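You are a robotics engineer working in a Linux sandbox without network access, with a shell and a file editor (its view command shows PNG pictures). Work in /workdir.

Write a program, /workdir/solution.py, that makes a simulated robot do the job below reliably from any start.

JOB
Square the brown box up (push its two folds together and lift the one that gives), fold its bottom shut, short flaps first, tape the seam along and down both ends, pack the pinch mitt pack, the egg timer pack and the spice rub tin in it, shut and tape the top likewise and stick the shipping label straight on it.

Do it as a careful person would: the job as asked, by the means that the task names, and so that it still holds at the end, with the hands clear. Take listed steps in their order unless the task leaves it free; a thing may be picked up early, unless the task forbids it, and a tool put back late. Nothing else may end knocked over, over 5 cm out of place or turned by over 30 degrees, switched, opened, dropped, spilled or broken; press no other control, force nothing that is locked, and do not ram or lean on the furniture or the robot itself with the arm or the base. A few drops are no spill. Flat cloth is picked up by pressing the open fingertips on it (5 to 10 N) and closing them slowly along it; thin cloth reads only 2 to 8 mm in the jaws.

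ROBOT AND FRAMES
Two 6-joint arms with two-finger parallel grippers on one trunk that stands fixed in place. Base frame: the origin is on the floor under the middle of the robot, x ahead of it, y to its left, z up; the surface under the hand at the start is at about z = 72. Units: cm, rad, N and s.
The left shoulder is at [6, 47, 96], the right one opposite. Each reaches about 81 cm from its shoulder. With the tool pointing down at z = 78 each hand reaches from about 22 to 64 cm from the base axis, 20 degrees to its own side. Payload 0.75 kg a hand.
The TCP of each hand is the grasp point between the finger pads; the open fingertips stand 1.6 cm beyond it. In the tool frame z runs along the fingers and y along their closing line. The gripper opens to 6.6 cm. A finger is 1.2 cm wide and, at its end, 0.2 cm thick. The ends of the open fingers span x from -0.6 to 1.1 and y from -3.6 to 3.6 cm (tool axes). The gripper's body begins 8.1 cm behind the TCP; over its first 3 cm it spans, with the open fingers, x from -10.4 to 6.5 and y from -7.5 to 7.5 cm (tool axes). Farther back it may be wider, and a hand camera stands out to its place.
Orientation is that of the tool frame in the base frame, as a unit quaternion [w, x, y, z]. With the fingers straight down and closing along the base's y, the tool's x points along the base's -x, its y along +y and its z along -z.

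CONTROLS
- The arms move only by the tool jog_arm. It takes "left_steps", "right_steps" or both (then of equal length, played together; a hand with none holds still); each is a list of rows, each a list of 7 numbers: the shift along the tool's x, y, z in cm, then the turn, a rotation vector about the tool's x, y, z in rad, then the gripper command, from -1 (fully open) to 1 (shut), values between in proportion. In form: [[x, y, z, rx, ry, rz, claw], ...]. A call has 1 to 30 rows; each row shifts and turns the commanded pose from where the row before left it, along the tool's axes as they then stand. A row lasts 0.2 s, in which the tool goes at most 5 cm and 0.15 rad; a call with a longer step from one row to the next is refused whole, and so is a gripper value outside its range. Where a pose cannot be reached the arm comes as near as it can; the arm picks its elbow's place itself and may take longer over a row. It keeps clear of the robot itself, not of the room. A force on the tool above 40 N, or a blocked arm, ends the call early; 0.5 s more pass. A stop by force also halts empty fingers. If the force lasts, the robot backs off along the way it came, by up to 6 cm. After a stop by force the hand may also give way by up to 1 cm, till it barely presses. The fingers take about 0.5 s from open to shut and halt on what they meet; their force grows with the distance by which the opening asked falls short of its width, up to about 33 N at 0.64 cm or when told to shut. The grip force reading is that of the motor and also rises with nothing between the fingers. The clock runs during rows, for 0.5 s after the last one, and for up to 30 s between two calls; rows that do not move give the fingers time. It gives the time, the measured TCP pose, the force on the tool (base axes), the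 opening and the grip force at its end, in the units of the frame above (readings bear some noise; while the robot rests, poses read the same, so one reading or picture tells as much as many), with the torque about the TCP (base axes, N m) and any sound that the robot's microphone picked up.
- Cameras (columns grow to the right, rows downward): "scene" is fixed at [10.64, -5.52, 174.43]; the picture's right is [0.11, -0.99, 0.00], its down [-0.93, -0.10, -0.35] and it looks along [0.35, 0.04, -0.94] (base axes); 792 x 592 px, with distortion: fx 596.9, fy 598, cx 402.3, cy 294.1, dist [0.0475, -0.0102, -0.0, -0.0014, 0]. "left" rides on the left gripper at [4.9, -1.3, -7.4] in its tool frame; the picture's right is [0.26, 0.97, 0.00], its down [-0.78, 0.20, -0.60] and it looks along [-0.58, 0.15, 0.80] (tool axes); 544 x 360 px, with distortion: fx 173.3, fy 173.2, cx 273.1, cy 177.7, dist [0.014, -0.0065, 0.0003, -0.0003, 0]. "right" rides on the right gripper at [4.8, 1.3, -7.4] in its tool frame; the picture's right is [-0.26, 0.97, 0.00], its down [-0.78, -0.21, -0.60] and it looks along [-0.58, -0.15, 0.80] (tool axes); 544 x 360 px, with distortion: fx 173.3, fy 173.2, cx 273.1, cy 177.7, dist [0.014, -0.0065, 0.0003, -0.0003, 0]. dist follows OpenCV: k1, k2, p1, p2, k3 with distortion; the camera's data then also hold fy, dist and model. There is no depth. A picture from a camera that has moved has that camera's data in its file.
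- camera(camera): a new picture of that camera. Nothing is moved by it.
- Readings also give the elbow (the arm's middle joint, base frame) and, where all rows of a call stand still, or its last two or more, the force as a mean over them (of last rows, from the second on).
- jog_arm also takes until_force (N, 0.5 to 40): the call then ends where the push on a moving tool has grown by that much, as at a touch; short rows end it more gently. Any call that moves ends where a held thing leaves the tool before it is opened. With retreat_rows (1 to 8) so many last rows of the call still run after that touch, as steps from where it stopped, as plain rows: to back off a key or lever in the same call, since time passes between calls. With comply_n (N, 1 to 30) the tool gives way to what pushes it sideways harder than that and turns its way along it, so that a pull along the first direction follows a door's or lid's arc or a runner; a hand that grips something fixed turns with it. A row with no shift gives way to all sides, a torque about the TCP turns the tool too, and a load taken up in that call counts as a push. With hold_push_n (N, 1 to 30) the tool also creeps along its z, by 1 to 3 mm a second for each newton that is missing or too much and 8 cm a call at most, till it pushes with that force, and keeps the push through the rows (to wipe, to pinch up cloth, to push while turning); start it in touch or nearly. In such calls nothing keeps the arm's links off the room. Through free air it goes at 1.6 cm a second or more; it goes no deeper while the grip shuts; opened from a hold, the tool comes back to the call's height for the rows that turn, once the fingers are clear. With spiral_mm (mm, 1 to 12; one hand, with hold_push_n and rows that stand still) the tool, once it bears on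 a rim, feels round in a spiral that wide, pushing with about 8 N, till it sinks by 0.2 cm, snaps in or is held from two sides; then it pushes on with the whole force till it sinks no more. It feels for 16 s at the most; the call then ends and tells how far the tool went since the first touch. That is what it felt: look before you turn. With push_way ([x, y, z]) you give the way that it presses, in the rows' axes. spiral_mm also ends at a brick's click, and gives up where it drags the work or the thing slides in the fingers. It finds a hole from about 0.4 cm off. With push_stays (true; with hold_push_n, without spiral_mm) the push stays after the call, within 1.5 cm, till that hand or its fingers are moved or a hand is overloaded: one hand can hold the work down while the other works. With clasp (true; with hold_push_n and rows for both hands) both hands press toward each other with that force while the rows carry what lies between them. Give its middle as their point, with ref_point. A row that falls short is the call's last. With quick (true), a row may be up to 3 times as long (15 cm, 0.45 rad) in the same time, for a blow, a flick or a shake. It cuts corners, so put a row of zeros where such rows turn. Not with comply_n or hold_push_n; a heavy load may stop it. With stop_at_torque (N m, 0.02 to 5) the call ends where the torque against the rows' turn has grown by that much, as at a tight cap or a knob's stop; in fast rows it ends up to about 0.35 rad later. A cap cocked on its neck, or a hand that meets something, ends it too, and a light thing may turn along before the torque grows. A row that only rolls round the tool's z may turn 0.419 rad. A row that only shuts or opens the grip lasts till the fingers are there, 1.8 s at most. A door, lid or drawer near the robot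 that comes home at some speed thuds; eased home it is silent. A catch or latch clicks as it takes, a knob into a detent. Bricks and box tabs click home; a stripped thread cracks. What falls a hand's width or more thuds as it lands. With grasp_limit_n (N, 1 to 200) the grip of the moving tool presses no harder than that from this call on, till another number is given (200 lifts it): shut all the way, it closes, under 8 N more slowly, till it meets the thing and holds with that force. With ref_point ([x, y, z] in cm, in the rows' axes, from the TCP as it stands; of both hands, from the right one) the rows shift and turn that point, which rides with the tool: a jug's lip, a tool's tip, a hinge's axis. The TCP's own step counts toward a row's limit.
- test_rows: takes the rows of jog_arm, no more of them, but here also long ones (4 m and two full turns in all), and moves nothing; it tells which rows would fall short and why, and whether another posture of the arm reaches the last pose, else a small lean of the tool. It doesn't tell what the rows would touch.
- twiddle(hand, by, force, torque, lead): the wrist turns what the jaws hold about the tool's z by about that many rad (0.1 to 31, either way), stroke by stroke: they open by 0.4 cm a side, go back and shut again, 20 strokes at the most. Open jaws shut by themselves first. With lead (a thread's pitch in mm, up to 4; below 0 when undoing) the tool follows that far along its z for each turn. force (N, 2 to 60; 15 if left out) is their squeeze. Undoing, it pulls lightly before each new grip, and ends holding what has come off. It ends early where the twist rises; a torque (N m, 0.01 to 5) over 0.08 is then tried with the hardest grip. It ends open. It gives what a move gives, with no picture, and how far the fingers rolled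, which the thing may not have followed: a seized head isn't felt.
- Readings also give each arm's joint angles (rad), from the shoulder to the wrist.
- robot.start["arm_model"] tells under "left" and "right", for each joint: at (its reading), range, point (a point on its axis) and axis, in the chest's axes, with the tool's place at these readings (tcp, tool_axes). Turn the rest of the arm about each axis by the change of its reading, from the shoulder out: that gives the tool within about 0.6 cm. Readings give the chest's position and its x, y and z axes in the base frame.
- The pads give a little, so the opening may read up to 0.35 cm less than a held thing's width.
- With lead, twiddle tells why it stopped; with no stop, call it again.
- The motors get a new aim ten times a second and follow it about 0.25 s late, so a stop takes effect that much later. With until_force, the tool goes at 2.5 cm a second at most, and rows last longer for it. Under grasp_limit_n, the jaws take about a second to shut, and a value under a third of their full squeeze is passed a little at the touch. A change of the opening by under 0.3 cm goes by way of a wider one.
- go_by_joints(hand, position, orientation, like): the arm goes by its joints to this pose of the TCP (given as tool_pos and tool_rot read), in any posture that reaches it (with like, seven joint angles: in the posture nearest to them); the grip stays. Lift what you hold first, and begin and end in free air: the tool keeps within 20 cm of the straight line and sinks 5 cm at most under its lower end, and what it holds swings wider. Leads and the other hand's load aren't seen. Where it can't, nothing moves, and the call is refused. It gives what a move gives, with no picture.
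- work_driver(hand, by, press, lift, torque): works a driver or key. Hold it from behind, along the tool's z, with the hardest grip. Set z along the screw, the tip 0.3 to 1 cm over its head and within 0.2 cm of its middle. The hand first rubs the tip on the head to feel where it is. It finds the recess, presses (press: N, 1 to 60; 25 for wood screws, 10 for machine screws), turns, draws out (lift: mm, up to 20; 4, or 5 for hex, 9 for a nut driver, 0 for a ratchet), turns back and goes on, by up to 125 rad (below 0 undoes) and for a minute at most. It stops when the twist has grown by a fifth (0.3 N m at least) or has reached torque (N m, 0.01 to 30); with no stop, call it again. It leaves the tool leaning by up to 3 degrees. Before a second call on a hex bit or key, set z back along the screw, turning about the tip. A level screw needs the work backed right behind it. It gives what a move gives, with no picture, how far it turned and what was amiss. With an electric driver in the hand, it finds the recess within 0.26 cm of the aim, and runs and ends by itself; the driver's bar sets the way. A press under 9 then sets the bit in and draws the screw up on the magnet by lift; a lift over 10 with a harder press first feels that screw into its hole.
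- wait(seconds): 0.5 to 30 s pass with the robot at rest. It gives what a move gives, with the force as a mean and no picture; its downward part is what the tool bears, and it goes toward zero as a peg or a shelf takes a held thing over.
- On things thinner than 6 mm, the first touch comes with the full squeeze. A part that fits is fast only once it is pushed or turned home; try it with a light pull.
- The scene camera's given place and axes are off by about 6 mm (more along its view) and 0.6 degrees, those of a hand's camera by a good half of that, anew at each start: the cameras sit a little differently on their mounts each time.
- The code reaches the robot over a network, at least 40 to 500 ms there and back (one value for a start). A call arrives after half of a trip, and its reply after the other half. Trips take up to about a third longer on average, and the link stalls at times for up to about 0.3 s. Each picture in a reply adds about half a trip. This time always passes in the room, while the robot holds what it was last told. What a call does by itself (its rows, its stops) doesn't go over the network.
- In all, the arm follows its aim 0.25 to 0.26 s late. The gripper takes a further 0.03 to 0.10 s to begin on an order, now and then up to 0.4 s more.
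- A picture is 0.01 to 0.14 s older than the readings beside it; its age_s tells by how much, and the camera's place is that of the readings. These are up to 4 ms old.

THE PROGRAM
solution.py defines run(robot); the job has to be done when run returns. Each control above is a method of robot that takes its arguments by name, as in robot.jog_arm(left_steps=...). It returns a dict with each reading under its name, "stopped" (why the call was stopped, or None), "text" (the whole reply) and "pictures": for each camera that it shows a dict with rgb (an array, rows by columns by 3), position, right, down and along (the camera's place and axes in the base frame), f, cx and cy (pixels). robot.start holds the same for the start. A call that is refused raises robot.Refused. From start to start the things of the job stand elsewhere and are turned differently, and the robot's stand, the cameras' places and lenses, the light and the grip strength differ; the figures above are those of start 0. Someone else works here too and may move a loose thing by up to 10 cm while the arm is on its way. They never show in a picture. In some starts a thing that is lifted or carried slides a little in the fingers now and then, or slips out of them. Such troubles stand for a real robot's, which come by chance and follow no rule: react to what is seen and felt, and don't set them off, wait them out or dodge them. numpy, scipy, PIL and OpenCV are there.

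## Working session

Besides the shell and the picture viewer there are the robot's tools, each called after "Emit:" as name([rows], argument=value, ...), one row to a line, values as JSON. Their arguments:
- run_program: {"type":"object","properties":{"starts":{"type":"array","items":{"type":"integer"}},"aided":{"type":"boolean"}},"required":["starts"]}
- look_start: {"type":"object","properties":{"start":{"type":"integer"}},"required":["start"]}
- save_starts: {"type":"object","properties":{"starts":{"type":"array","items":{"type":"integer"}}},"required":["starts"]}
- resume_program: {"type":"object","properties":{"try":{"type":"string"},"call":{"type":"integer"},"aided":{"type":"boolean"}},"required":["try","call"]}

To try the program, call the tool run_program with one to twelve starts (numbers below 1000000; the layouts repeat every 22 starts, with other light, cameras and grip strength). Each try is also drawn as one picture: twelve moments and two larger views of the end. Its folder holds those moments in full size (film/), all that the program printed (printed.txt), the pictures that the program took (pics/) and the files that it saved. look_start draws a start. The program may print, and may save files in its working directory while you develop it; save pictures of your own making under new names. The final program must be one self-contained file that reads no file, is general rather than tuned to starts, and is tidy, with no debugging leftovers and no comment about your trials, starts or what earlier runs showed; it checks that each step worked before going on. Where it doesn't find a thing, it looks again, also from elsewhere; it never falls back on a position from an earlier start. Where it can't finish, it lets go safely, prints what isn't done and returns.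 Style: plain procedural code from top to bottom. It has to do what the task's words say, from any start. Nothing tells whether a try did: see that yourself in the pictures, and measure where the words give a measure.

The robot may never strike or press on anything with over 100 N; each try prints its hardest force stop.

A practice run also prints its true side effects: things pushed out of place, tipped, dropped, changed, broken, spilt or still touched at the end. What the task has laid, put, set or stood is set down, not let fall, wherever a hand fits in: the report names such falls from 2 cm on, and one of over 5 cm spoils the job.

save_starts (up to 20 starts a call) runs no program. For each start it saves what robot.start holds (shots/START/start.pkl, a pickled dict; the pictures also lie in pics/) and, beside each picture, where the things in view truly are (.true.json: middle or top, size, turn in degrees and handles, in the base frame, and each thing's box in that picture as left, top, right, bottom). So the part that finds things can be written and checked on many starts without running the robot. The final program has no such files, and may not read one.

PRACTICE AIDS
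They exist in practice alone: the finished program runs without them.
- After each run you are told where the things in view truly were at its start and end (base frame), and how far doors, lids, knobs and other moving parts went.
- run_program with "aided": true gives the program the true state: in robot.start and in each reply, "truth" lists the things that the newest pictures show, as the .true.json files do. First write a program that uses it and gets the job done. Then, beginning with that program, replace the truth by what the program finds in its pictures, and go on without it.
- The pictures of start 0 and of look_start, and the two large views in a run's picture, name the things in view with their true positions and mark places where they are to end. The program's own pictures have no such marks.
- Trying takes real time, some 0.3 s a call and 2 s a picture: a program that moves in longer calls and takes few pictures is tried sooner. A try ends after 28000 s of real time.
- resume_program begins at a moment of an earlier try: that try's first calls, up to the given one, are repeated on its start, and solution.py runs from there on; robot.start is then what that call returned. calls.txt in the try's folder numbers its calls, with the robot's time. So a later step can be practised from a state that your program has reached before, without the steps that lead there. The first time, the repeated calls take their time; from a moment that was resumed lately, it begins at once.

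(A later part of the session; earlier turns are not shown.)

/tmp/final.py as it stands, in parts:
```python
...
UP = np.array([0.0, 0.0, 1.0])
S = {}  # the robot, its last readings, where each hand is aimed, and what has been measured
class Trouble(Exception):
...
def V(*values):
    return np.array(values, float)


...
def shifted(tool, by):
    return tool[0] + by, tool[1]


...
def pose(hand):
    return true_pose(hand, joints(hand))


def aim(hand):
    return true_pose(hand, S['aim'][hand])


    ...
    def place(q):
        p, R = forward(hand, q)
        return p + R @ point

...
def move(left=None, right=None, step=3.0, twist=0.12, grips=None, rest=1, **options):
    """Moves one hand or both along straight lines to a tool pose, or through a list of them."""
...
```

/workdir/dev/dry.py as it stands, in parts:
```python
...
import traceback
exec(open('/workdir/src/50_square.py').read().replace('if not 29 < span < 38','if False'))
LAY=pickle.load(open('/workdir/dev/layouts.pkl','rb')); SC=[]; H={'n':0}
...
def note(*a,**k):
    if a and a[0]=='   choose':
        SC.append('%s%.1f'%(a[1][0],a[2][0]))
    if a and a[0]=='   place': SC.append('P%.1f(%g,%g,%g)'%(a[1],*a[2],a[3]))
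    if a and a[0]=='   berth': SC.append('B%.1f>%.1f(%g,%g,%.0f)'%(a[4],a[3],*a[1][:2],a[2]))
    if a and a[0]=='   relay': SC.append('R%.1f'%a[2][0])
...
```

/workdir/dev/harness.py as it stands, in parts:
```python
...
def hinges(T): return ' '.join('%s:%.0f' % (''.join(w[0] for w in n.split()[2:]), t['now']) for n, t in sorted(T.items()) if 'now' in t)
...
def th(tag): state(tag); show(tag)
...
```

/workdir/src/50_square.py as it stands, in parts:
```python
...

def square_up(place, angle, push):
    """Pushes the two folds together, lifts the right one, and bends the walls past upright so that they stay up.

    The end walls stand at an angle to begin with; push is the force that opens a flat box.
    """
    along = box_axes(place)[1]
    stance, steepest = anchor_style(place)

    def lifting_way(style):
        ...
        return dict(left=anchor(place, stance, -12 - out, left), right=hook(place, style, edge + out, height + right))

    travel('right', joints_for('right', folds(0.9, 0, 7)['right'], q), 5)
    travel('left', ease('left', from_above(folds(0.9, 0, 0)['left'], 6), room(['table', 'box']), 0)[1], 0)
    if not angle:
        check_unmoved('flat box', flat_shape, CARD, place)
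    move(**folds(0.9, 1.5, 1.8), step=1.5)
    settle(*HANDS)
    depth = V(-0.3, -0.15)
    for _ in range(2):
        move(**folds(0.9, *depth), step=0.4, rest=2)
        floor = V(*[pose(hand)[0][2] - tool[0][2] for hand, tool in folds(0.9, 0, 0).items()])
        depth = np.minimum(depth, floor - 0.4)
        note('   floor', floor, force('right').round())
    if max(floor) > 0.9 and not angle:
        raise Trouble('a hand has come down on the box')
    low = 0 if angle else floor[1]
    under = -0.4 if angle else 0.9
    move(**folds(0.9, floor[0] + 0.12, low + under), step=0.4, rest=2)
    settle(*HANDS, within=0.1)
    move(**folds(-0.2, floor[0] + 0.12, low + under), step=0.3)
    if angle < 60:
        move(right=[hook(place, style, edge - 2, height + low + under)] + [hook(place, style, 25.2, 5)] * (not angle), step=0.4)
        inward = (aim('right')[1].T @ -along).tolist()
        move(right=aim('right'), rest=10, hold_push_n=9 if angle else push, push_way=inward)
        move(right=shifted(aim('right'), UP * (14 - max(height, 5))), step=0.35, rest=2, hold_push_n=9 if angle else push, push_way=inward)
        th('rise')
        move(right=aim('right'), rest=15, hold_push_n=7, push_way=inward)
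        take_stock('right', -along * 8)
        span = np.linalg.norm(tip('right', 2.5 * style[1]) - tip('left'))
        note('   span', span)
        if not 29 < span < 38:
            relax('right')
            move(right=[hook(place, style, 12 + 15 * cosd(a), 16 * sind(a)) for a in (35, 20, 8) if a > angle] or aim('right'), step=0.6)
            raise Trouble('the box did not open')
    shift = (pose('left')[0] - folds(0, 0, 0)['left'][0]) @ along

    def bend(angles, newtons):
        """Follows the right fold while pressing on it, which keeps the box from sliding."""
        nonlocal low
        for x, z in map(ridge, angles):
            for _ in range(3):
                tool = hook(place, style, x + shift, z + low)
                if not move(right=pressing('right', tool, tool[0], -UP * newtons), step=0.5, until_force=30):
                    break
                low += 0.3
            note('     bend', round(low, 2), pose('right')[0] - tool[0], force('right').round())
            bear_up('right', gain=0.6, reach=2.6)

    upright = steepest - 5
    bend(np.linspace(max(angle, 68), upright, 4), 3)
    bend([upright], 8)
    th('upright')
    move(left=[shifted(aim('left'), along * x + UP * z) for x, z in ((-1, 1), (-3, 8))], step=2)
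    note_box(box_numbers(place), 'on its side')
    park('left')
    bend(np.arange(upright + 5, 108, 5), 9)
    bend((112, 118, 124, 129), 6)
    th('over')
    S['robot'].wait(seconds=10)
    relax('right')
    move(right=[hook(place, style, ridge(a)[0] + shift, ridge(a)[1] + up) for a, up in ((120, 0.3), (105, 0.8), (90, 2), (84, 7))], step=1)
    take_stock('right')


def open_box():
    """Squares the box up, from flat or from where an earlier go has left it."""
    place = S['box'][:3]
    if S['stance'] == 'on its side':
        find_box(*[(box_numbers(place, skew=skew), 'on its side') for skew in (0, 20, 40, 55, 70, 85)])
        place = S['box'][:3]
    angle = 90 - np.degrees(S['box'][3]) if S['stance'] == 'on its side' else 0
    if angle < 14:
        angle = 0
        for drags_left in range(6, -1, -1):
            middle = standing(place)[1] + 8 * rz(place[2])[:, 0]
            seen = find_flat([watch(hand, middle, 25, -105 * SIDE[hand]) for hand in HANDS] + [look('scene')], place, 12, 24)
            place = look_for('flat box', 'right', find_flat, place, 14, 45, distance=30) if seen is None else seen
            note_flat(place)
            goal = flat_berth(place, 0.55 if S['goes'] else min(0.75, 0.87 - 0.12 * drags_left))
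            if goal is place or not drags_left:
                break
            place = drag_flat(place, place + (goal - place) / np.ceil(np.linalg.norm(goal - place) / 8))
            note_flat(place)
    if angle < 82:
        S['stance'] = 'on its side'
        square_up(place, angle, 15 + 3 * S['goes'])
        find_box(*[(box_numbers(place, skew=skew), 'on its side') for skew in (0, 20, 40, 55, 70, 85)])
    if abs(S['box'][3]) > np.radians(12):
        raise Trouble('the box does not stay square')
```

View /workdir/view/v.png

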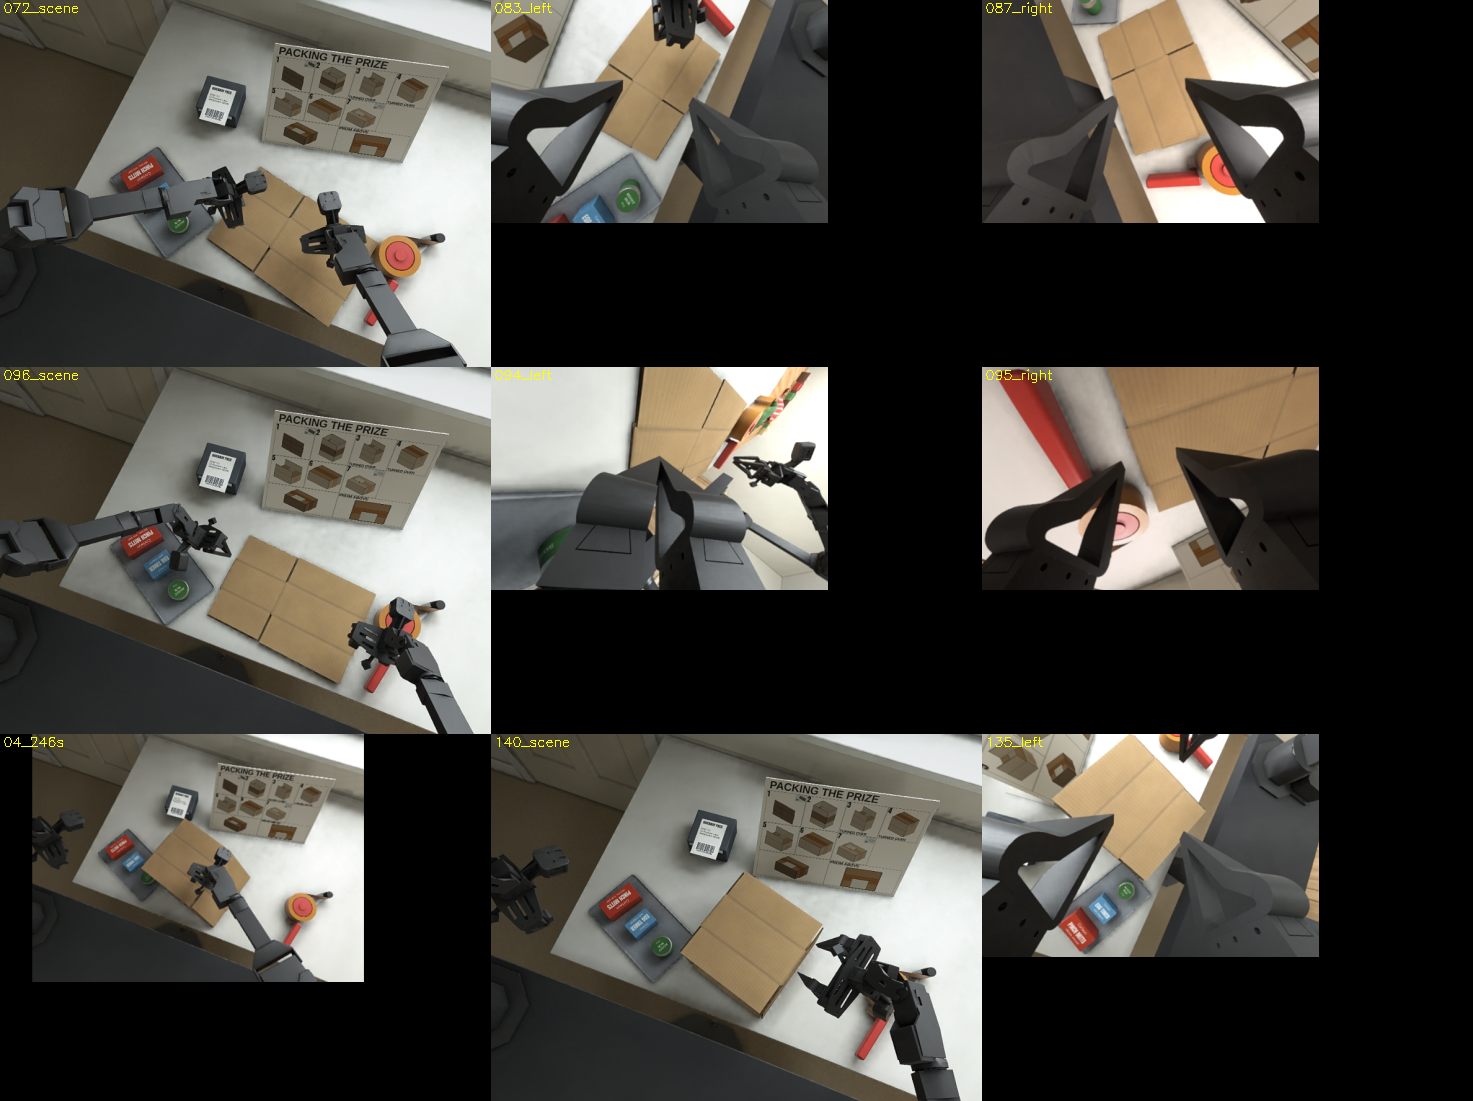

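```bash
cd /workdir; for s in 90 103 117 119 120 123 124 125 127 128 130 131; do echo "== $s layout $((s%22))"; grep -E "^ *(rise|upright|over) |floor|span" runs/095_start$s/log.txt | cut -c1-150 | tail -6; done | head -90; grep -n "def th" -A16 dev/harness.py 2>/dev/null || grep -rn "def th(" dev/*.py | head
```

```text
== 90 layout 2
rise [70] r tip [ 38.68 -27.52  86.56] lag [1.45 8.2  0.18] [-1. -1. -2.] F [-2. -9.  3.] gap 5.11
   span 34.81394674334659
upright [77] l tip [47.63  0.89 72.12] lag [ 2.79  2.33 -0.11] [ 1. -0.  3.] F [2. 7. 4.] gap 0.04
upright [77] r tip [ 38.14 -18.96  88.97] lag [0.16 0.87 0.79] [ 1. -2.  1.] F [ 6. -2. 26.] gap 4.92
over [87] l tip [ 28.68  34.24 102.6 ] lag [-0.18  0.24  0.14] [-0.  0.  0.] F [ 4. -3.  0.] gap 0.04
over [87] r tip [ 39.04 -11.01  84.16] lag [ 0.44 -0.68 -0.5 ] [-0.  1. -2.] F [ -9. -12.  16.] gap 5.06
== 103 layout 15
rise [88] r tip [ 37.17 -31.15  86.71] lag [-0.07  7.94  0.16] [-2. -0. -2.] F [-2. -7.  1.] gap 5.08
   span 34.27616375079963
upright [95] l tip [43.27 -2.54 72.14] lag [ 2.67  1.75 -0.07] [ 0. -0.  2.] F [2. 8. 4.] gap 0.0
upright [95] r tip [ 37.08 -23.21  88.83] lag [0.25 0.76 0.56] [ 1. -1.  1.] F [ 9.  1. 24.] gap 4.92
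over [107] l tip [ 28.68  34.74 101.99] lag [-0.21  0.03 -0.18] [-0.  0.  0.] F [ 5. -3.  0.] gap 0.0
over [107] r tip [ 37.14 -15.28  84.13] lag [ 0.35 -0.8  -0.63] [-1.  1. -1.] F [ -7. -10.  12.] gap 5.04
== 117 layout 7
rise [101] r tip [ 35.57 -24.3   87.2 ] lag [0.5  5.4  0.64] [-0. -1. -1.] F [ -3. -10.   4.] gap 5.09
   span 35.39509433581623
upright [108] l tip [35.52  5.91 72.35] lag [ 0.62  0.69 -0.1 ] [0. 0. 1.] F [-7. 14. 12.] gap 0.0
upright [108] r tip [ 35.01 -16.09  89.22] lag [0.45 0.28 0.64] [ 1. -1.  0.] F [  1. -10.  29.] gap 5.03
over [118] l tip [ 29.65  34.32 102.53] lag [-0.14  0.13 -0.06] [0. 0. 0.] F [ 5. -2.  2.] gap 0.0
over [118] r tip [34.94 -6.62 84.66] lag [ 0.54 -0.4  -0.37] [-0.  0. -1.] F [ -7. -14.  16.] gap 5.04
== 119 layout 9
rise [88] r tip [ 36.22 -32.33  87.09] lag [0.37 7.5  0.54] [-1. -1. -1.] F [-1. -6. -1.] gap 5.05
   span 33.548144734633
upright [95] l tip [37.85 -4.04 71.81] lag [ 1.92  1.04 -0.12] [ 0. -0.  2.] F [-1. 11.  8.] gap 0.0
upright [95] r tip [ 35.72 -24.8   88.81] lag [0.38 0.66 0.53] [ 1. -1.  0.] F [ 2. -2. 25.] gap 4.96
over [107] l tip [ 29.81  33.42 102.3 ] lag [-0.06  0.2   0.03] [-0.  0. -0.] F [ 5. -4.  0.] gap 0.0
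over [107] r tip [ 35.47 -16.69  84.18] lag [ 0.25 -0.71 -0.57] [-1.  0. -1.] F [ -7. -10.  10.] gap 5.03
== 120 layout 10
rise [200] r tip [ 35.76 -30.24  87.11] lag [0.97 9.57 0.73] [-1. -1. -2.] F [-4. -7.  2.] gap 5.07
   span 32.142242483852876
upright [207] l tip [38.78 -3.15 72.35] lag [ 2.72  1.71 -0.11] [ 0. -0.  3.] F [1. 9. 5.] gap 0.0
upright [207] r tip [ 34.25 -24.45  88.36] lag [0.27 0.9  0.36] [ 1. -1.  1.] F [ 5.  0. 28.] gap 4.92
over [219] l tip [ 29.67  34.16 102.13] lag [-0.07 -0.11 -0.07] [0. 0. 0.] F [ 5. -3.  1.] gap 0.0
over [219] r tip [ 33.76 -16.    83.75] lag [ 0.12 -0.75 -0.71] [-1.  1. -1.] F [ -9. -12.  16.] gap 5.06
== 123 layout 13
rise [86] r tip [ 43.61 -27.66  87.5 ] lag [1.65 7.08 0.94] [-0. -1. -2.] F [-5. -8.  3.] gap 5.12
   span 33.96886897645918
upright [93] l tip [45.58  1.26 71.72] lag [ 1.04  0.99 -0.11] [0. 0. 1.] F [-3.  9.  9.] gap 0.0
upright [93] r tip [ 43.3  -21.99  89.08] lag [0.77 0.48 0.84] [ 1. -2. -1.] F [ 6. -2. 31.] gap 4.89
over [104] l tip [ 30.05  33.68 101.91] lag [-0.13  0.05 -0.22] [1. 1. 0.] F [ 4. -4.  1.] gap 0.0
over [104] r tip [ 43.9  -11.48  84.53] lag [ 0.58 -0.59 -0.25] [-0.  0. -1.] F [-12. -14.  20.] gap 5.07
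== 124 layout 14
rise [88] r tip [ 44.17 -33.72  86.79] lag [-0.65  6.94  0.24] [-1. -1. -2.] F [-0. -8.  2.] gap 5.07
   span 34.82191298945049
upright [95] l tip [44.17 -4.04 72.12] lag [ 2.46  1.8  -0.08] [ 0. -0.  2.] F [-2. 11.  7.] gap 0.0
upright [95] r tip [ 42.44 -27.41  88.74] lag [0.47 0.43 0.5 ] [ 1. -1.  0.] F [ 9. -2. 26.] gap 4.95
over [108] l tip [ 28.54  34.93 102.1 ] lag [-0.24  0.08  0.01] [-0. -0. -0.] F [ 5. -2.  1.] gap 0.0
over [108] r tip [ 40.15 -17.81  84.28] lag [ 0.29 -0.87 -0.51] [-1.  1. -1.] F [ -8. -10.  13.] gap 5.05
== 125 layout 15
rise [87] r tip [ 37.19 -31.45  86.66] lag [-0.01  7.31  0.1 ] [-1. -0. -2.] F [-3. -8.  1.] gap 5.06
   span 35.11372839528662
upright [94] l tip [43.29 -2.09 72.07] lag [ 2.7   1.91 -0.1 ] [ 0. -0.  3.] F [1. 8. 6.] gap 0.0
upright [94] r tip [ 37.04 -22.63  89.05] lag [0.22 0.84 0.6 ] [ 1. -1.  1.] F [ 5. -0. 24.] gap 4.89
over [104] l tip [ 29.23  34.34 102.07] lag [-0.25  0.18 -0.29] [-0.  0.  0.] F [ 6. -3. -0.] gap 0.0
over [104] r tip [ 37.16 -14.65  84.33] lag [ 0.38 -0.67 -0.6 ] [-0.  0. -1.] F [ -6. -10.  11.] gap 5.01
== 127 layout 17
rise [88] r tip [ 50.15 -28.46  87.4 ] lag [-1.17  7.68  1.02] [-1. -2. -2.] F [-3. -9.  5.] gap 5.08
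   span 32.99581571088747
upright [95] l tip [36.89 -3.28 72.12] lag [ 0.1   0.27 -0.15] [0. 0. 0.] F [-1.  4.  5.] gap 0.03
upright [95] r tip [ 48.59 -24.63  88.4 ] lag [0.39 0.33 0.63] [ 1. -1. -1.] F [14.  1. 36.] gap 5.0
over [108] l tip [ 29.18  34.11 102.15] lag [-0.06  0.06 -0.1 ] [-0.  0.  0.] F [ 4. -3.  1.] gap 0.03
over [108] r tip [ 46.15 -14.97  83.93] lag [ 0.7  -1.24 -0.49] [-1.  1. -2.] F [-10. -14.  21.] gap 5.05
== 128 layout 18
rise [86] r tip [ 37.84 -23.69  87.71] lag [1.78 8.2  1.15] [ 0. -2. -1.] F [-5. -7.  1.] gap 5.03
   span 33.15471002356731
upright [93] l tip [39.54  4.12 71.87] lag [ 2.05  1.34 -0.08] [-0. -0.  3.] F [-0.  9.  6.] gap 0.0
upright [93] r tip [ 36.94 -16.33  89.16] lag [0.28 0.82 0.83] [ 1. -1.  0.] F [ 3. -3. 31.] gap 4.93
over [103] l tip [ 30.11  34.16 101.97] lag [-0.17  0.23 -0.23] [-0.  0.  0.] F [ 6. -2.  1.] gap 0.0
over [103] r tip [37.69 -8.15 84.45] lag [ 0.43 -0.5  -0.34] [-0.  0. -1.] F [ -8. -13.  20.] gap 5.06
== 130 layout 20
rise [130] r tip [ 41.17 -40.52  87.56] lag [-3.18  5.33  1.01] [-1. -2. -1.] F [13. -4.  3.] gap 5.06
   span 33.90321190750356
upright [137] l tip [ 27.78 -14.97  72.28] lag [-0.49 -0.27 -0.11] [ 0.  0. -1.] F [-5.  8.  9.] gap 0.02
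upright [137] r tip [ 37.93 -35.05  88.9 ] lag [0.48 0.04 0.32] [ 0. -2.  0.] F [ 5. -5. 25.] gap 5.02
over [152] l tip [ 29.09  34.5  102.27] lag [-0.02 -0.04 -0.02] [-0. -0.  0.] F [ 4. -2.  1.] gap 0.02
over [152] r tip [ 31.61 -26.58  84.46] lag [-0.45 -0.32 -0.72] [-0.  1. -0.] F [ 3. -2. 12.] gap 5.01
== 131 layout 21
rise [97] r tip [ 37.66 -31.84  87.07] lag [1.58 7.65 0.52] [-1. -1. -1.] F [-4. -7.  1.] gap 5.11
   span 34.776931904259484
upright [104] l tip [45.09 -3.33 71.77] lag [ 2.61  1.83 -0.11] [ 0. -0.  3.] F [-1.  9.  5.] gap 0.03
upright [104] r tip [ 37.68 -23.4   89.39] lag [0.61 0.71 0.82] [ 1. -2.  0.] F [11.  0. 26.] gap 4.89
over [116] l tip [ 29.99  34.   102.5 ] lag [-0.13  0.07  0.15] [0. 0. 0.] F [ 3. -1.  0.] gap 0.03
over [116] r tip [ 38.33 -15.24  84.64] lag [ 0.48 -0.59 -0.4 ] [-0.  0. -1.] F [ -9. -10.  14.] gap 5.03
49:def th(tag): state(tag); show(tag)
50-TRUE_NAMES = {'tray': 'prize tray', 'gun': 'red tape gun', 'label': 'shipping label', 'leaflet': 'box leaflet', 'flat': 'brown box'}
51-def true_place(name, T, place):
52-    if name == 'box':
53-        g = lambda n: V(*T['brown box' + n]['centre']) if 'brown box' + n in T else None
54-        l, r, b, f = g(' left wall'), g(' right wall'), g(' back wall'), g('')
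55-        ends, sides = l is not None and r is not None, b is not None and f is not None
56-        if ends and abs(l[2] - r[2]) < 9: c, d = (l + r) / 2, r - l; a = np.arctan2(d[1], d[0])
57-        elif sides: c, d = (b + f) / 2, b - f; a = np.arctan2(d[1], d[0]) + np.pi / 2
58-        else: return None
59-        return V(c[0], c[1], place[2] + wrap(2 * (a - place[2])) / 2)
60-    t = T.get(TRUE_NAMES.get(name, name))
61-    if t: return V(*t['centre'][:2], place[2] + wrap(4 * (np.radians(t['yaw']) - place[2])) / 4)
62-def told(name, place, *scores):
63-    T = {n: t for n, t in H['all'].items() if t['call'] > H['n'] - 7}; true = true_place(name, T, place)
64-    deg = lambda p: np.r_[p[:2], np.degrees(p[2])]
65-    note('   saw [%d]' % H['n'], name, deg(place), np.degrees(place[3:]).round() if name == 'box' else '', 'ERR', true is not None and deg(place[:3] - true), V(*scores), hinges(T) if name == 'box' else '')
```

```bash
cd /workdir; cat dev/mk.sh; sed -n 1,48p dev/harness.py 2>/dev/null || grep -ln "def th(" dev/*.py
```

```text
#!/bin/bash
# mk.sh first last patience [checkpoint.pkl] [experiment.py]
cd /workdir; cat src/*.py dev/harness.py $5 > solution.py
echo "FIRST, LAST, PATIENCE = $1, $2, $3" >> solution.py
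if [ -n "$4" ]; then echo "RESUME = '/workdir/$4'" >> solution.py; python3 -c "import pickle; print('call', pickle.load(open('$4','rb'))[0])"; else echo "RESUME = None" >> solution.py; fi
python3 -m py_compile solution.py


# ======== development harness ========
import pickle, sys, traceback, time
np.set_printoptions(precision=2, suppress=True, linewidth=170)
LOG = open('log.txt', 'w'); H = dict(n=0, pic=0, truth={}, all={}, t0=time.process_time())
def note(*a, **k): print(*a, file=LOG, **k); LOG.flush()
def bare(): return {k: v for k, v in S.items() if k not in ('robot', 'reading', 'pictures', 'put back')}
def force(hand):
    return V(*S['reading'].get(hand + '_mean force', S['reading'][hand + '_ft_force']))
def on_plane(cam, pixels, point, normal=UP):
    d = rays(cam, pixels)
    return cam['position'] + d * ((point - cam['position']) @ normal / (d @ normal))[:, None]
def rays(cam, pixels):
    K = np.array([[cam['f'], 0, cam['cx']], [0, cam['fy'], cam['cy']], [0, 0, 1.0]])
    flat = cv2.undistortPoints(np.asarray(pixels, float).reshape(-1, 1, 2), K, V(*cam['dist'])).reshape(-1, 2)
    return flat[:, :1] * cam['right'] + flat[:, 1:] * cam['down'] + cam['along']
class Proxy:
    def __init__(s, r): s.r = r; s.start = r.start; s.Refused = r.Refused
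    def __getattr__(s, k):
        def f(**a):
            r = getattr(s.r, k)(**a); H['n'] += 1
            if r.get('truth'): H['truth'] = {t['name']: t for t in r['truth']}
            if k == 'camera':
                H['pic'] = H['n']; H['last'] = r['pictures'][a['camera']]; H['all'].update({n: dict(t, call=H['n']) for n, t in H['truth'].items()})
                pic = dict(H['last'], rgb=cv2.imencode('.png', H['last']['rgb'])[1]) if 0 else {x: y for x, y in H['last'].items() if x != 'rgb'}
                pickle.dump((pic, H['truth'], {x: y for x, y in S['reading'].items() if x not in ('pictures', 'text', 'truth')}, S['error'], bare()), open('%04d_%s.pkl' % (H['n'], a['camera']), 'wb'))
                cv2.imwrite('%04d_%s.png' % (H['n'], a['camera']), H['last']['rgb'][:, :, ::-1])
            else:
                x = [l for l in r['text'].split('\n') if not l.startswith(('clock', 'left_', 'right_', 'chest', 'left joints', 'right joints', 'truth', 'stops so'))]
                if x: note('   call', H['n'], [l[:200] for l in x])
            return r
        return f
def show(tag='', hands=HANDS):
    for h in hands:
        p, R = pose(h); a = aim(h)
        note('%s [%d] %s tip' % (tag, H['n'], h[0]), tip(h), 'lag', p - a[0], np.round(np.degrees(rotvec(R @ a[1].T))), 'F', np.round(force(h)), 'gap', gap(h))
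def tight(hand, slack, G):
    x = {k: V(*v).round(1).tolist() for k, v in G.items() if min(v) < 0.8}
    if x or slack < -0.5: note('   tight', hand, round(slack, 1), x, traceback.extract_stack()[-3].name)
def hinges(T): return ' '.join('%s:%.0f' % (''.join(w[0] for w in n.split()[2:]), t['now']) for n, t in sorted(T.items()) if 'now' in t)
def state(tag, *cams):
    T = {}
    for c in cams or ('scene',):
        S['robot'].camera(camera=c); T.update(H['truth'])
    b = T.get('brown box'); note('# %s [%d] t%.0f' % (tag, H['n'], S['reading']['clock']), hinges(T), '|', b and (b['centre'], b['yaw'], b['tilt']))
    H['T'] = T
    return T
```

```bash
cd /workdir; cat > dev/e63.py <<'EOF'
# logs the true box and tray through the squaring
_s = open('/workdir/src/50_square.py').read()
_s = _s[_s.index('def square_up'):_s.index('def open_box')]
def where(tag):
    S['robot'].camera(camera='scene'); T = dict(H['truth'])
    S['robot'].camera(camera='left'); T.update(H['truth'])
    S['robot'].camera(camera='right'); T.update(H['truth'])
    b, t = T.get('brown box'), T.get('prize tray')
    note('WHERE %-8s' % tag, b and (V(*b['centre']), b['yaw']), 'tray', t and V(*t['centre'][:2]), hinges({k: v for k, v in T.items() if 'left wall' in k}), 'llag', pose('left')[0] - aim('left')[0])
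_s = _s.replace("    depth = V(-0.3", "    where('start'); note('PLACE', place[:2], np.degrees(place[2]), stance, style)\n    depth = V(-0.3")
_s = _s.replace("        move(right=shifted(aim('right'), UP * (14", "        where('pushed')\n        move(right=shifted(aim('right'), UP * (14")
_s = _s.replace("        th('rise')", "        where('rise')")
_s = _s.replace("    shift = (pose", "    where('held')\n    shift = (pose")
_s = _s.replace("    th('upright')", "    where('upright')")
_s = _s.replace("    bend(np.arange(upright + 5", "    where('alone')\n    bend(np.arange(upright + 5")
_s = _s.replace("    bend((112", "    where('107')\n    bend((112")
_s = _s.replace("    th('over')", "    where('over')")
_s = _s.rstrip() + "\n    where('end')\n"
exec(_s)
EOF
cp dev/e63.py /tmp/e63.py; dev/mk.sh 0 2 5 "" dev/e63.py
```

```text
(no output)
```

Emit:
run_program(starts=[308,307,22,44], aided=true)

```text
start 308: the program ran to its end; ended at 283 s after 142 calls; force stops 0; side effects: none; picture: runs/097_start308/film.png
truly, at the start (base frame, cm): pinch mitt pack middle [43.0, 27.9, 74.4], turned 145.0 degrees; brown box inside top [37.9, -9.4, 80.3], turned -104.0 degrees; egg timer pack middle [38.3, 20.2, 74.2], turned 148.0 degrees; spice rub tin middle [33.5, 12.4, 74.4], turned 148.0 degrees; shipping label middle [68.7, 14.6, 79.5], turned -86.0 degrees; brown box left wall middle [43.2, -6.7, 72.8], turned to 2.0 degrees (shut 90.0, open 0.0); brown box front bottom flap middle [33.3, -8.3, 72.2], turned to -0.0 degrees (shut 90.0, open 0.0); brown box left bottom flap middle [34.7, -4.5, 72.8], turned to 0.0 degrees (shut 90.0, open 0.0); brown box back wall middle [38.2, -26.0, 73.1], turned to 178.0 degrees (shut 90.0, open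 0.0); brown box left top flap middle [51.7, -8.9, 72.8], turned to 0.0 degrees (shut 90.0, open 0.0); brown box front top flap middle [51.0, -12.8, 72.2], turned to 0.0 degrees (shut 90.0, open 0.0); brown box back bottom flap middle [29.3, -23.7, 73.1], turned to 0.0 degrees (shut 90.0, open 0.0); brown box back top flap middle [47.0, -28.3, 73.1], turned to 0.0 degrees (shut 90.0, open 0.0); prize tray middle [38.3, 20.2, 72.4], turned 148.0 degrees; red tape gun middle [41.9, -45.5, 74.9], turned -17.0 degrees; box leaflet middle [78.8, -19.0, 85.3], turned -79.0 degrees
truly, at the end (base frame, cm): pinch mitt pack middle [43.1, 28.5, 74.4], turned 146.0 degrees; egg timer pack middle [38.5, 20.8, 74.2], turned 149.0 degrees; spice rub tin middle [33.8, 12.9, 74.4], turned 149.0 degrees; shipping label middle [68.7, 14.6, 79.5], turned -86.0 degrees; brown box right bottom flap middle [30.9, -21.6, 80.3], turned to -0.0 degrees (shut 90.0, open 0.0); brown box right wall middle [39.5, -23.3, 80.4], turned to 93.7 degrees (shut 90.0, open 0.0); brown box back bottom flap middle [33.0, -9.0, 88.5], turned to 0.0 degrees (shut 90.0, open 0.0); brown box back wall middle [42.0, -10.8, 88.5], turned to 86.3 degrees (shut 90.0, open 0.0); brown box right top flap middle [48.1, -25.0, 80.3], turned to 0.0 degrees (shut 90.0, open 0.0); brown box back top flap middle [50.9, -12.6, 88.5], turned to 0.0 degrees (shut 90.0, open 0.0); red tape gun middle [41.9, -45.5, 74.9], turned -17.0 degrees; prize tray middle [38.5, 20.8, 72.4], turned 149.0 degrees; brown box front bottom flap middle [32.8, -10.1, 72.3], turned to 1.2 degrees (shut 90.0, open 0.0); brown box left bottom flap middle [35.7, 2.3, 80.3], turned to 0.3 degrees (shut 90.0, open 0.0); brown box left wall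 middle [44.2, 0.6, 80.3], turned to 93.7 degrees (shut 90.0, open 0.0)
truly, parts that move: brown box left wall turns from 90 (shut) to 0 (open) degrees: 2 at the start, 2 to 135 on the way, 93.7 at the end; brown box front bottom flap turns from 90 (shut) to 0 (open) degrees: -0 at the start, -0 to 4.8 on the way, 1.2 at the end; brown box left bottom flap turns from 90 (shut) to 0 (open) degrees: 0 at the start, 0 to 0.3 on the way, 0.3 at the end; brown box back wall turns from 90 (shut) to 0 (open) degrees: 178 at the start, 45 to 178 on the way, 86.3 at the end; brown box left top flap turns from 90 (shut) to 0 (open) degrees: 0 at the start, 0 to 0 on the way, -0 at the end; brown box front top flap turns from 90 (shut) to 0 (open) degrees: 0 at the start, 0 to 0.1 on the way, 0 at the end; brown box back bottom flap turns from 90 (shut) to 0 (open) degrees: 0 at the start, 0 to 0 on the way, 0 at the end; brown box back top flap turns from 90 (shut) to 0 (open) degrees: 0 at the start, 0 to 0 on the way, 0 at the end
The box is packed, taped and labelled.

start 307: the program ran to its end; ended at 253 s after 149 calls; force stops 0; side effects: none; picture: runs/097_start307/film.png
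truly, at the start (base frame, cm): pinch mitt pack middle [42.4, 22.3, 74.4], turned 152.0 degrees; brown box inside top [40.6, -19.0, 80.3], turned -115.0 degrees; egg timer pack middle [38.8, 14.1, 74.2], turned 156.0 degrees; spice rub tin middle [35.0, 5.7, 74.4], turned 156.0 degrees; shipping label middle [64.4, 10.2, 79.5], turned -74.0 degrees; prize tray middle [38.8, 14.1, 72.4], turned 156.0 degrees; brown box left bottom flap middle [38.4, -13.6, 72.8], turned to 0.0 degrees (shut 90.0, open 0.0); brown box front bottom flap middle [36.3, -17.0, 72.2], turned to 0.0 degrees (shut 90.0, open 0.0); brown box left wall middle [46.3, -17.2, 72.8], turned to 2.0 degrees (shut 90.0, open 0.0); brown box back bottom flap middle [29.6, -31.5, 73.1], turned to 0.0 degrees (shut 90.0, open 0.0); brown box back wall middle [37.9, -35.4, 73.1], turned to 178.0 degrees (shut 90.0, open 0.0); brown box left top flap middle [54.2, -20.9, 72.8], turned to 0.0 degrees (shut 90.0, open 0.0); brown box front top flap middle [52.9, -24.7, 72.2], turned to 0.0 degrees (shut 90.0, open 0.0); label feeder middle [66.9, 10.9, 75.7], turned -74.0 degrees; brown box back top flap middle [46.2, -39.2, 73.1], turned to 0.0 degrees (shut 90.0, open 0.0)
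truly, at the end (base frame, cm): brown box middle [37.6, -18.4, 72.2], turned -90.0 degrees; pinch mitt pack middle [42.4, 22.3, 74.4], turned 152.0 degrees; egg timer pack middle [38.8, 14.1, 74.2], turned 156.0 degrees; spice rub tin middle [35.0, 5.7, 74.4], turned 156.0 degrees; shipping label middle [64.4, 10.2, 79.5], turned -74.0 degrees; brown box back bottom flap middle [28.5, -17.4, 88.5], turned to 0.0 degrees (shut 90.0, open 0.0); brown box right bottom flap middle [29.0, -30.1, 80.3], turned to -0.0 degrees (shut 90.0, open 0.0); brown box back wall middle [37.6, -17.3, 88.5], turned to 86.5 degrees (shut 90.0, open 0.0); brown box right wall middle [37.7, -30.0, 80.4], turned to 93.5 degrees (shut 90.0, open 0.0); brown box back top flap middle [46.8, -17.3, 88.5], turned to 0.4 degrees (shut 90.0, open 0.0); brown box right top flap middle [46.4, -30.0, 80.3], turned to -0.1 degrees (shut 90.0, open 0.0); brown box front bottom flap middle [28.5, -18.4, 72.3], turned to 1.1 degrees (shut 90.0, open 0.0); brown box left bottom flap middle [28.8, -5.7, 80.3], turned to 0.3 degrees (shut 90.0, open 0.0); brown box left wall middle [37.5, -5.7, 80.3], turned to 93.5 degrees (shut 90.0, open 0.0); prize tray middle [38.8, 14.1, 72.4], turned 156.0 degrees; red tape gun middle [40.6, -58.7, 74.9], turned -3.0 degrees
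truly, parts that move: brown box left bottom flap turns from 90 (shut) to 0 (open) degrees: 0 at the start, 0 to 0.4 on the way, 0.3 at the end; brown box front bottom flap turns from 90 (shut) to 0 (open) degrees: 0 at the start, 0 to 1.7 on the way, 1.1 at the end; brown box left wall turns from 90 (shut) to 0 (open) degrees: 2 at the start, 2 to 135 on the way, 93.5 at the end; brown box back bottom flap turns from 90 (shut) to 0 (open) degrees: 0 at the start, 0 to 0 on the way, 0 at the end; brown box back wall turns from 90 (shut) to 0 (open) degrees: 178 at the start, 45 to 178 on the way, 86.5 at the end; brown box left top flap turns from 90 (shut) to 0 (open) degrees: 0 at the start, 0 to 0 on the way, 0 at the end; brown box front top flap turns from 90 (shut) to 0 (open) degrees: 0 at the start, 0 to 0.1 on the way, 0.1 at the end; brown box back top flap turns from 90 (shut) to 0 (open) degrees: 0 at the start, 0 to 0.5 on the way, 0.4 at the end
The box is packed, taped and labelled.

start 22: the program ran to its end; ended at 275 s after 142 calls; force stops 0; side effects: none; picture: runs/097_start22/film.png
truly, at the start (base frame, cm): brown box middle [42.2, -10.6, 72.2], turned -104.0 degrees; pinch mitt pack middle [43.0, 27.9, 74.4], turned 145.0 degrees; brown box inside top [37.9, -9.4, 80.3], turned -104.0 degrees; egg timer pack middle [38.3, 20.2, 74.2], turned 148.0 degrees; spice rub tin middle [33.5, 12.4, 74.4], turned 148.0 degrees; shipping label middle [68.7, 14.6, 79.5], turned -86.0 degrees; brown box left wall middle [43.2, -6.7, 72.8], turned to 2.0 degrees (shut 90.0, open 0.0); brown box left bottom flap middle [34.7, -4.5, 72.8], turned to 0.0 degrees (shut 90.0, open 0.0); brown box front bottom flap middle [33.3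, -8.3, 72.2], turned to -0.0 degrees (shut 90.0, open 0.0); brown box left top flap middle [51.7, -8.9, 72.8], turned to 0.0 degrees (shut 90.0, open 0.0); brown box front top flap middle [51.0, -12.8, 72.2], turned to 0.0 degrees (shut 90.0, open 0.0); brown box back wall middle [38.2, -26.0, 73.1], turned to 178.0 degrees (shut 90.0, open 0.0); brown box back bottom flap middle [29.3, -23.7, 73.1], turned to 0.0 degrees (shut 90.0, open 0.0); brown box back top flap middle [47.0, -28.3, 73.1], turned to 0.0 degrees (shut 90.0, open 0.0); prize tray middle [38.3, 20.2, 72.4], turned 148.0 degrees; red tape gun middle [41.9, -45.5, 74.9], turned -17.0 degrees
truly, at the end (base frame, cm): pinch mitt pack middle [43.1, 29.8, 74.4], turned 147.0 degrees; egg timer pack middle [38.7, 21.9, 74.2], turned 150.0 degrees; spice rub tin middle [34.1, 14.0, 74.4], turned 150.0 degrees; shipping label middle [68.7, 14.6, 79.5], turned -86.0 degrees; brown box right bottom flap middle [30.3, -22.3, 80.3], turned to -0.0 degrees (shut 90.0, open 0.0); brown box right wall middle [39.0, -23.3, 80.4], turned to 93.6 degrees (shut 90.0, open 0.0); brown box back bottom flap middle [31.4, -9.7, 88.5], turned to 0.1 degrees (shut 90.0, open 0.0); brown box back wall middle [40.4, -10.7, 88.5], turned to 86.4 degrees (shut 90.0, open 0.0); brown box right top flap middle [47.7, -24.3, 80.3], turned to 0.0 degrees (shut 90.0, open 0.0); brown box back top flap middle [49.5, -11.7, 88.5], turned to 0.1 degrees (shut 90.0, open 0.0); red tape gun middle [41.9, -45.5, 74.9], turned -17.0 degrees; prize tray middle [38.7, 22.0, 72.4], turned 150.0 degrees; brown box front bottom flap middle [31.2, -10.7, 72.3], turned to 1.2 degrees (shut 90.0, open 0.0); brown box left bottom flap middle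 [33.0, 1.9, 80.3], turned to 0.1 degrees (shut 90.0, open 0.0); brown box left wall middle [41.7, 0.9, 80.3], turned to 93.6 degrees (shut 90.0, open 0.0)
truly, parts that move: brown box left wall turns from 90 (shut) to 0 (open) degrees: 2 at the start, 2 to 135 on the way, 93.6 at the end; brown box left bottom flap turns from 90 (shut) to 0 (open) degrees: 0 at the start, 0 to 0.1 on the way, 0.1 at the end; brown box front bottom flap turns from 90 (shut) to 0 (open) degrees: -0 at the start, -0 to 3 on the way, 1.2 at the end; brown box left top flap turns from 90 (shut) to 0 (open) degrees: 0 at the start, 0 to 0 on the way, 0 at the end; brown box front top flap turns from 90 (shut) to 0 (open) degrees: 0 at the start, 0 to 0.1 on the way, 0 at the end; brown box back wall turns from 90 (shut) to 0 (open) degrees: 178 at the start, 45 to 178 on the way, 86.4 at the end; brown box back bottom flap turns from 90 (shut) to 0 (open) degrees: 0 at the start, 0 to 0.1 on the way, 0.1 at the end; brown box back top flap turns from 90 (shut) to 0 (open) degrees: 0 at the start, 0 to 0.1 on the way, 0.1 at the end
The box is packed, taped and labelled.

start 44: the program ran to its end; ended at 376 s after 209 calls; force stops 0; side effects: none; picture: runs/097_start44/film.png
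truly, at the start (base frame, cm): brown box middle [42.2, -10.6, 72.2], turned -104.0 degrees; pinch mitt pack middle [43.0, 27.9, 74.4], turned 145.0 degrees; brown box inside top [37.9, -9.4, 80.3], turned -104.0 degrees; egg timer pack middle [38.3, 20.2, 74.2], turned 148.0 degrees; spice rub tin middle [33.5, 12.4, 74.4], turned 148.0 degrees; shipping label middle [68.7, 14.6, 79.5], turned -86.0 degrees; brown box back wall middle [38.2, -26.0, 73.1], turned to 178.0 degrees (shut 90.0, open 0.0); brown box left wall middle [43.2, -6.7, 72.8], turned to 2.0 degrees (shut 90.0, open 0.0); brown box front bottom flap middle [33.3, -8.3, 72.2], turned to -0.0 degrees (shut 90.0, open 0.0); brown box left bottom flap middle [34.7, -4.5, 72.8], turned to 0.0 degrees (shut 90.0, open 0.0); brown box back bottom flap middle [29.3, -23.7, 73.1], turned to 0.0 degrees (shut 90.0, open 0.0); brown box front top flap middle [51.0, -12.8, 72.2], turned to 0.0 degrees (shut 90.0, open 0.0); brown box left top flap middle [51.7, -8.9, 72.8], turned to 0.0 degrees (shut 90.0, open 0.0); brown box back top flap middle [47.0, -28.3, 73.1], turned to 0.0 degrees (shut 90.0, open 0.0); prize tray middle [38.3, 20.2, 72.4], turned 148.0 degrees; red tape gun middle [41.9, -45.5, 74.9], turned -17.0 degrees
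truly, at the end (base frame, cm): brown box middle [41.7, -11.1, 72.2], turned -98.0 degrees; pinch mitt pack middle [43.4, 31.7, 74.4], turned 151.0 degrees; egg timer pack middle [39.5, 23.6, 74.2], turned 154.0 degrees; spice rub tin middle [35.4, 15.4, 74.4], turned 154.0 degrees; shipping label middle [68.7, 14.6, 79.5], turned -86.0 degrees; brown box right bottom flap middle [31.4, -21.5, 80.3], turned to 0.1 degrees (shut 90.0, open 0.0); brown box right wall middle [40.1, -22.7, 80.4], turned to 93.3 degrees (shut 90.0, open 0.0); brown box back bottom flap middle [32.8, -8.9, 88.5], turned to -0.0 degrees (shut 90.0, open 0.0); brown box back wall middle [41.8, -10.2, 88.5], turned to 86.7 degrees (shut 90.0, open 0.0); brown box right top flap middle [48.7, -23.9, 80.3], turned to 0.5 degrees (shut 90.0, open 0.0); brown box back top flap middle [50.9, -11.4, 88.5], turned to -0.2 degrees (shut 90.0, open 0.0); red tape gun middle [41.9, -45.5, 74.9], turned -17.0 degrees; prize tray middle [39.5, 23.8, 72.4], turned 155.0 degrees; brown box left bottom flap middle [34.8, 2.6, 80.3], turned to 0.4 degrees (shut 90.0, open 0.0); brown box front bottom flap middle [32.6, -9.8, 72.3], turned to 1.2 degrees (shut 90.0, open 0.0); brown box left wall middle [43.5, 1.4, 80.3], turned to 93.3 degrees (shut 90.0, open 0.0)
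truly, parts that move: brown box back wall turns from 90 (shut) to 0 (open) degrees: 178 at the start, 45 to 178 on the way, 86.7 at the end; brown box left wall turns from 90 (shut) to 0 (open) degrees: 2 at the start, 2 to 135 on the way, 93.3 at the end; brown box front bottom flap turns from 90 (shut) to 0 (open) degrees: -0 at the start, -0 to 5 on the way, 1.2 at the end; brown box left bottom flap turns from 90 (shut) to 0 (open) degrees: 0 at the start, 0 to 0.5 on the way, 0.4 at the end; brown box back bottom flap turns from 90 (shut) to 0 (open) degrees: 0 at the start, 0 to 0 on the way, -0 at the end; brown box front top flap turns from 90 (shut) to 0 (open) degrees: 0 at the start, 0 to 0.1 on the way, 0 at the end; brown box left top flap turns from 90 (shut) to 0 (open) degrees: 0 at the start, 0 to 0.2 on the way, 0.2 at the end; brown box back top flap turns from 90 (shut) to 0 (open) degrees: 0 at the start, -0.2 to 0 on the way, -0.2 at the end
Trouble: the box did not open
The box is packed, taped and labelled.
```

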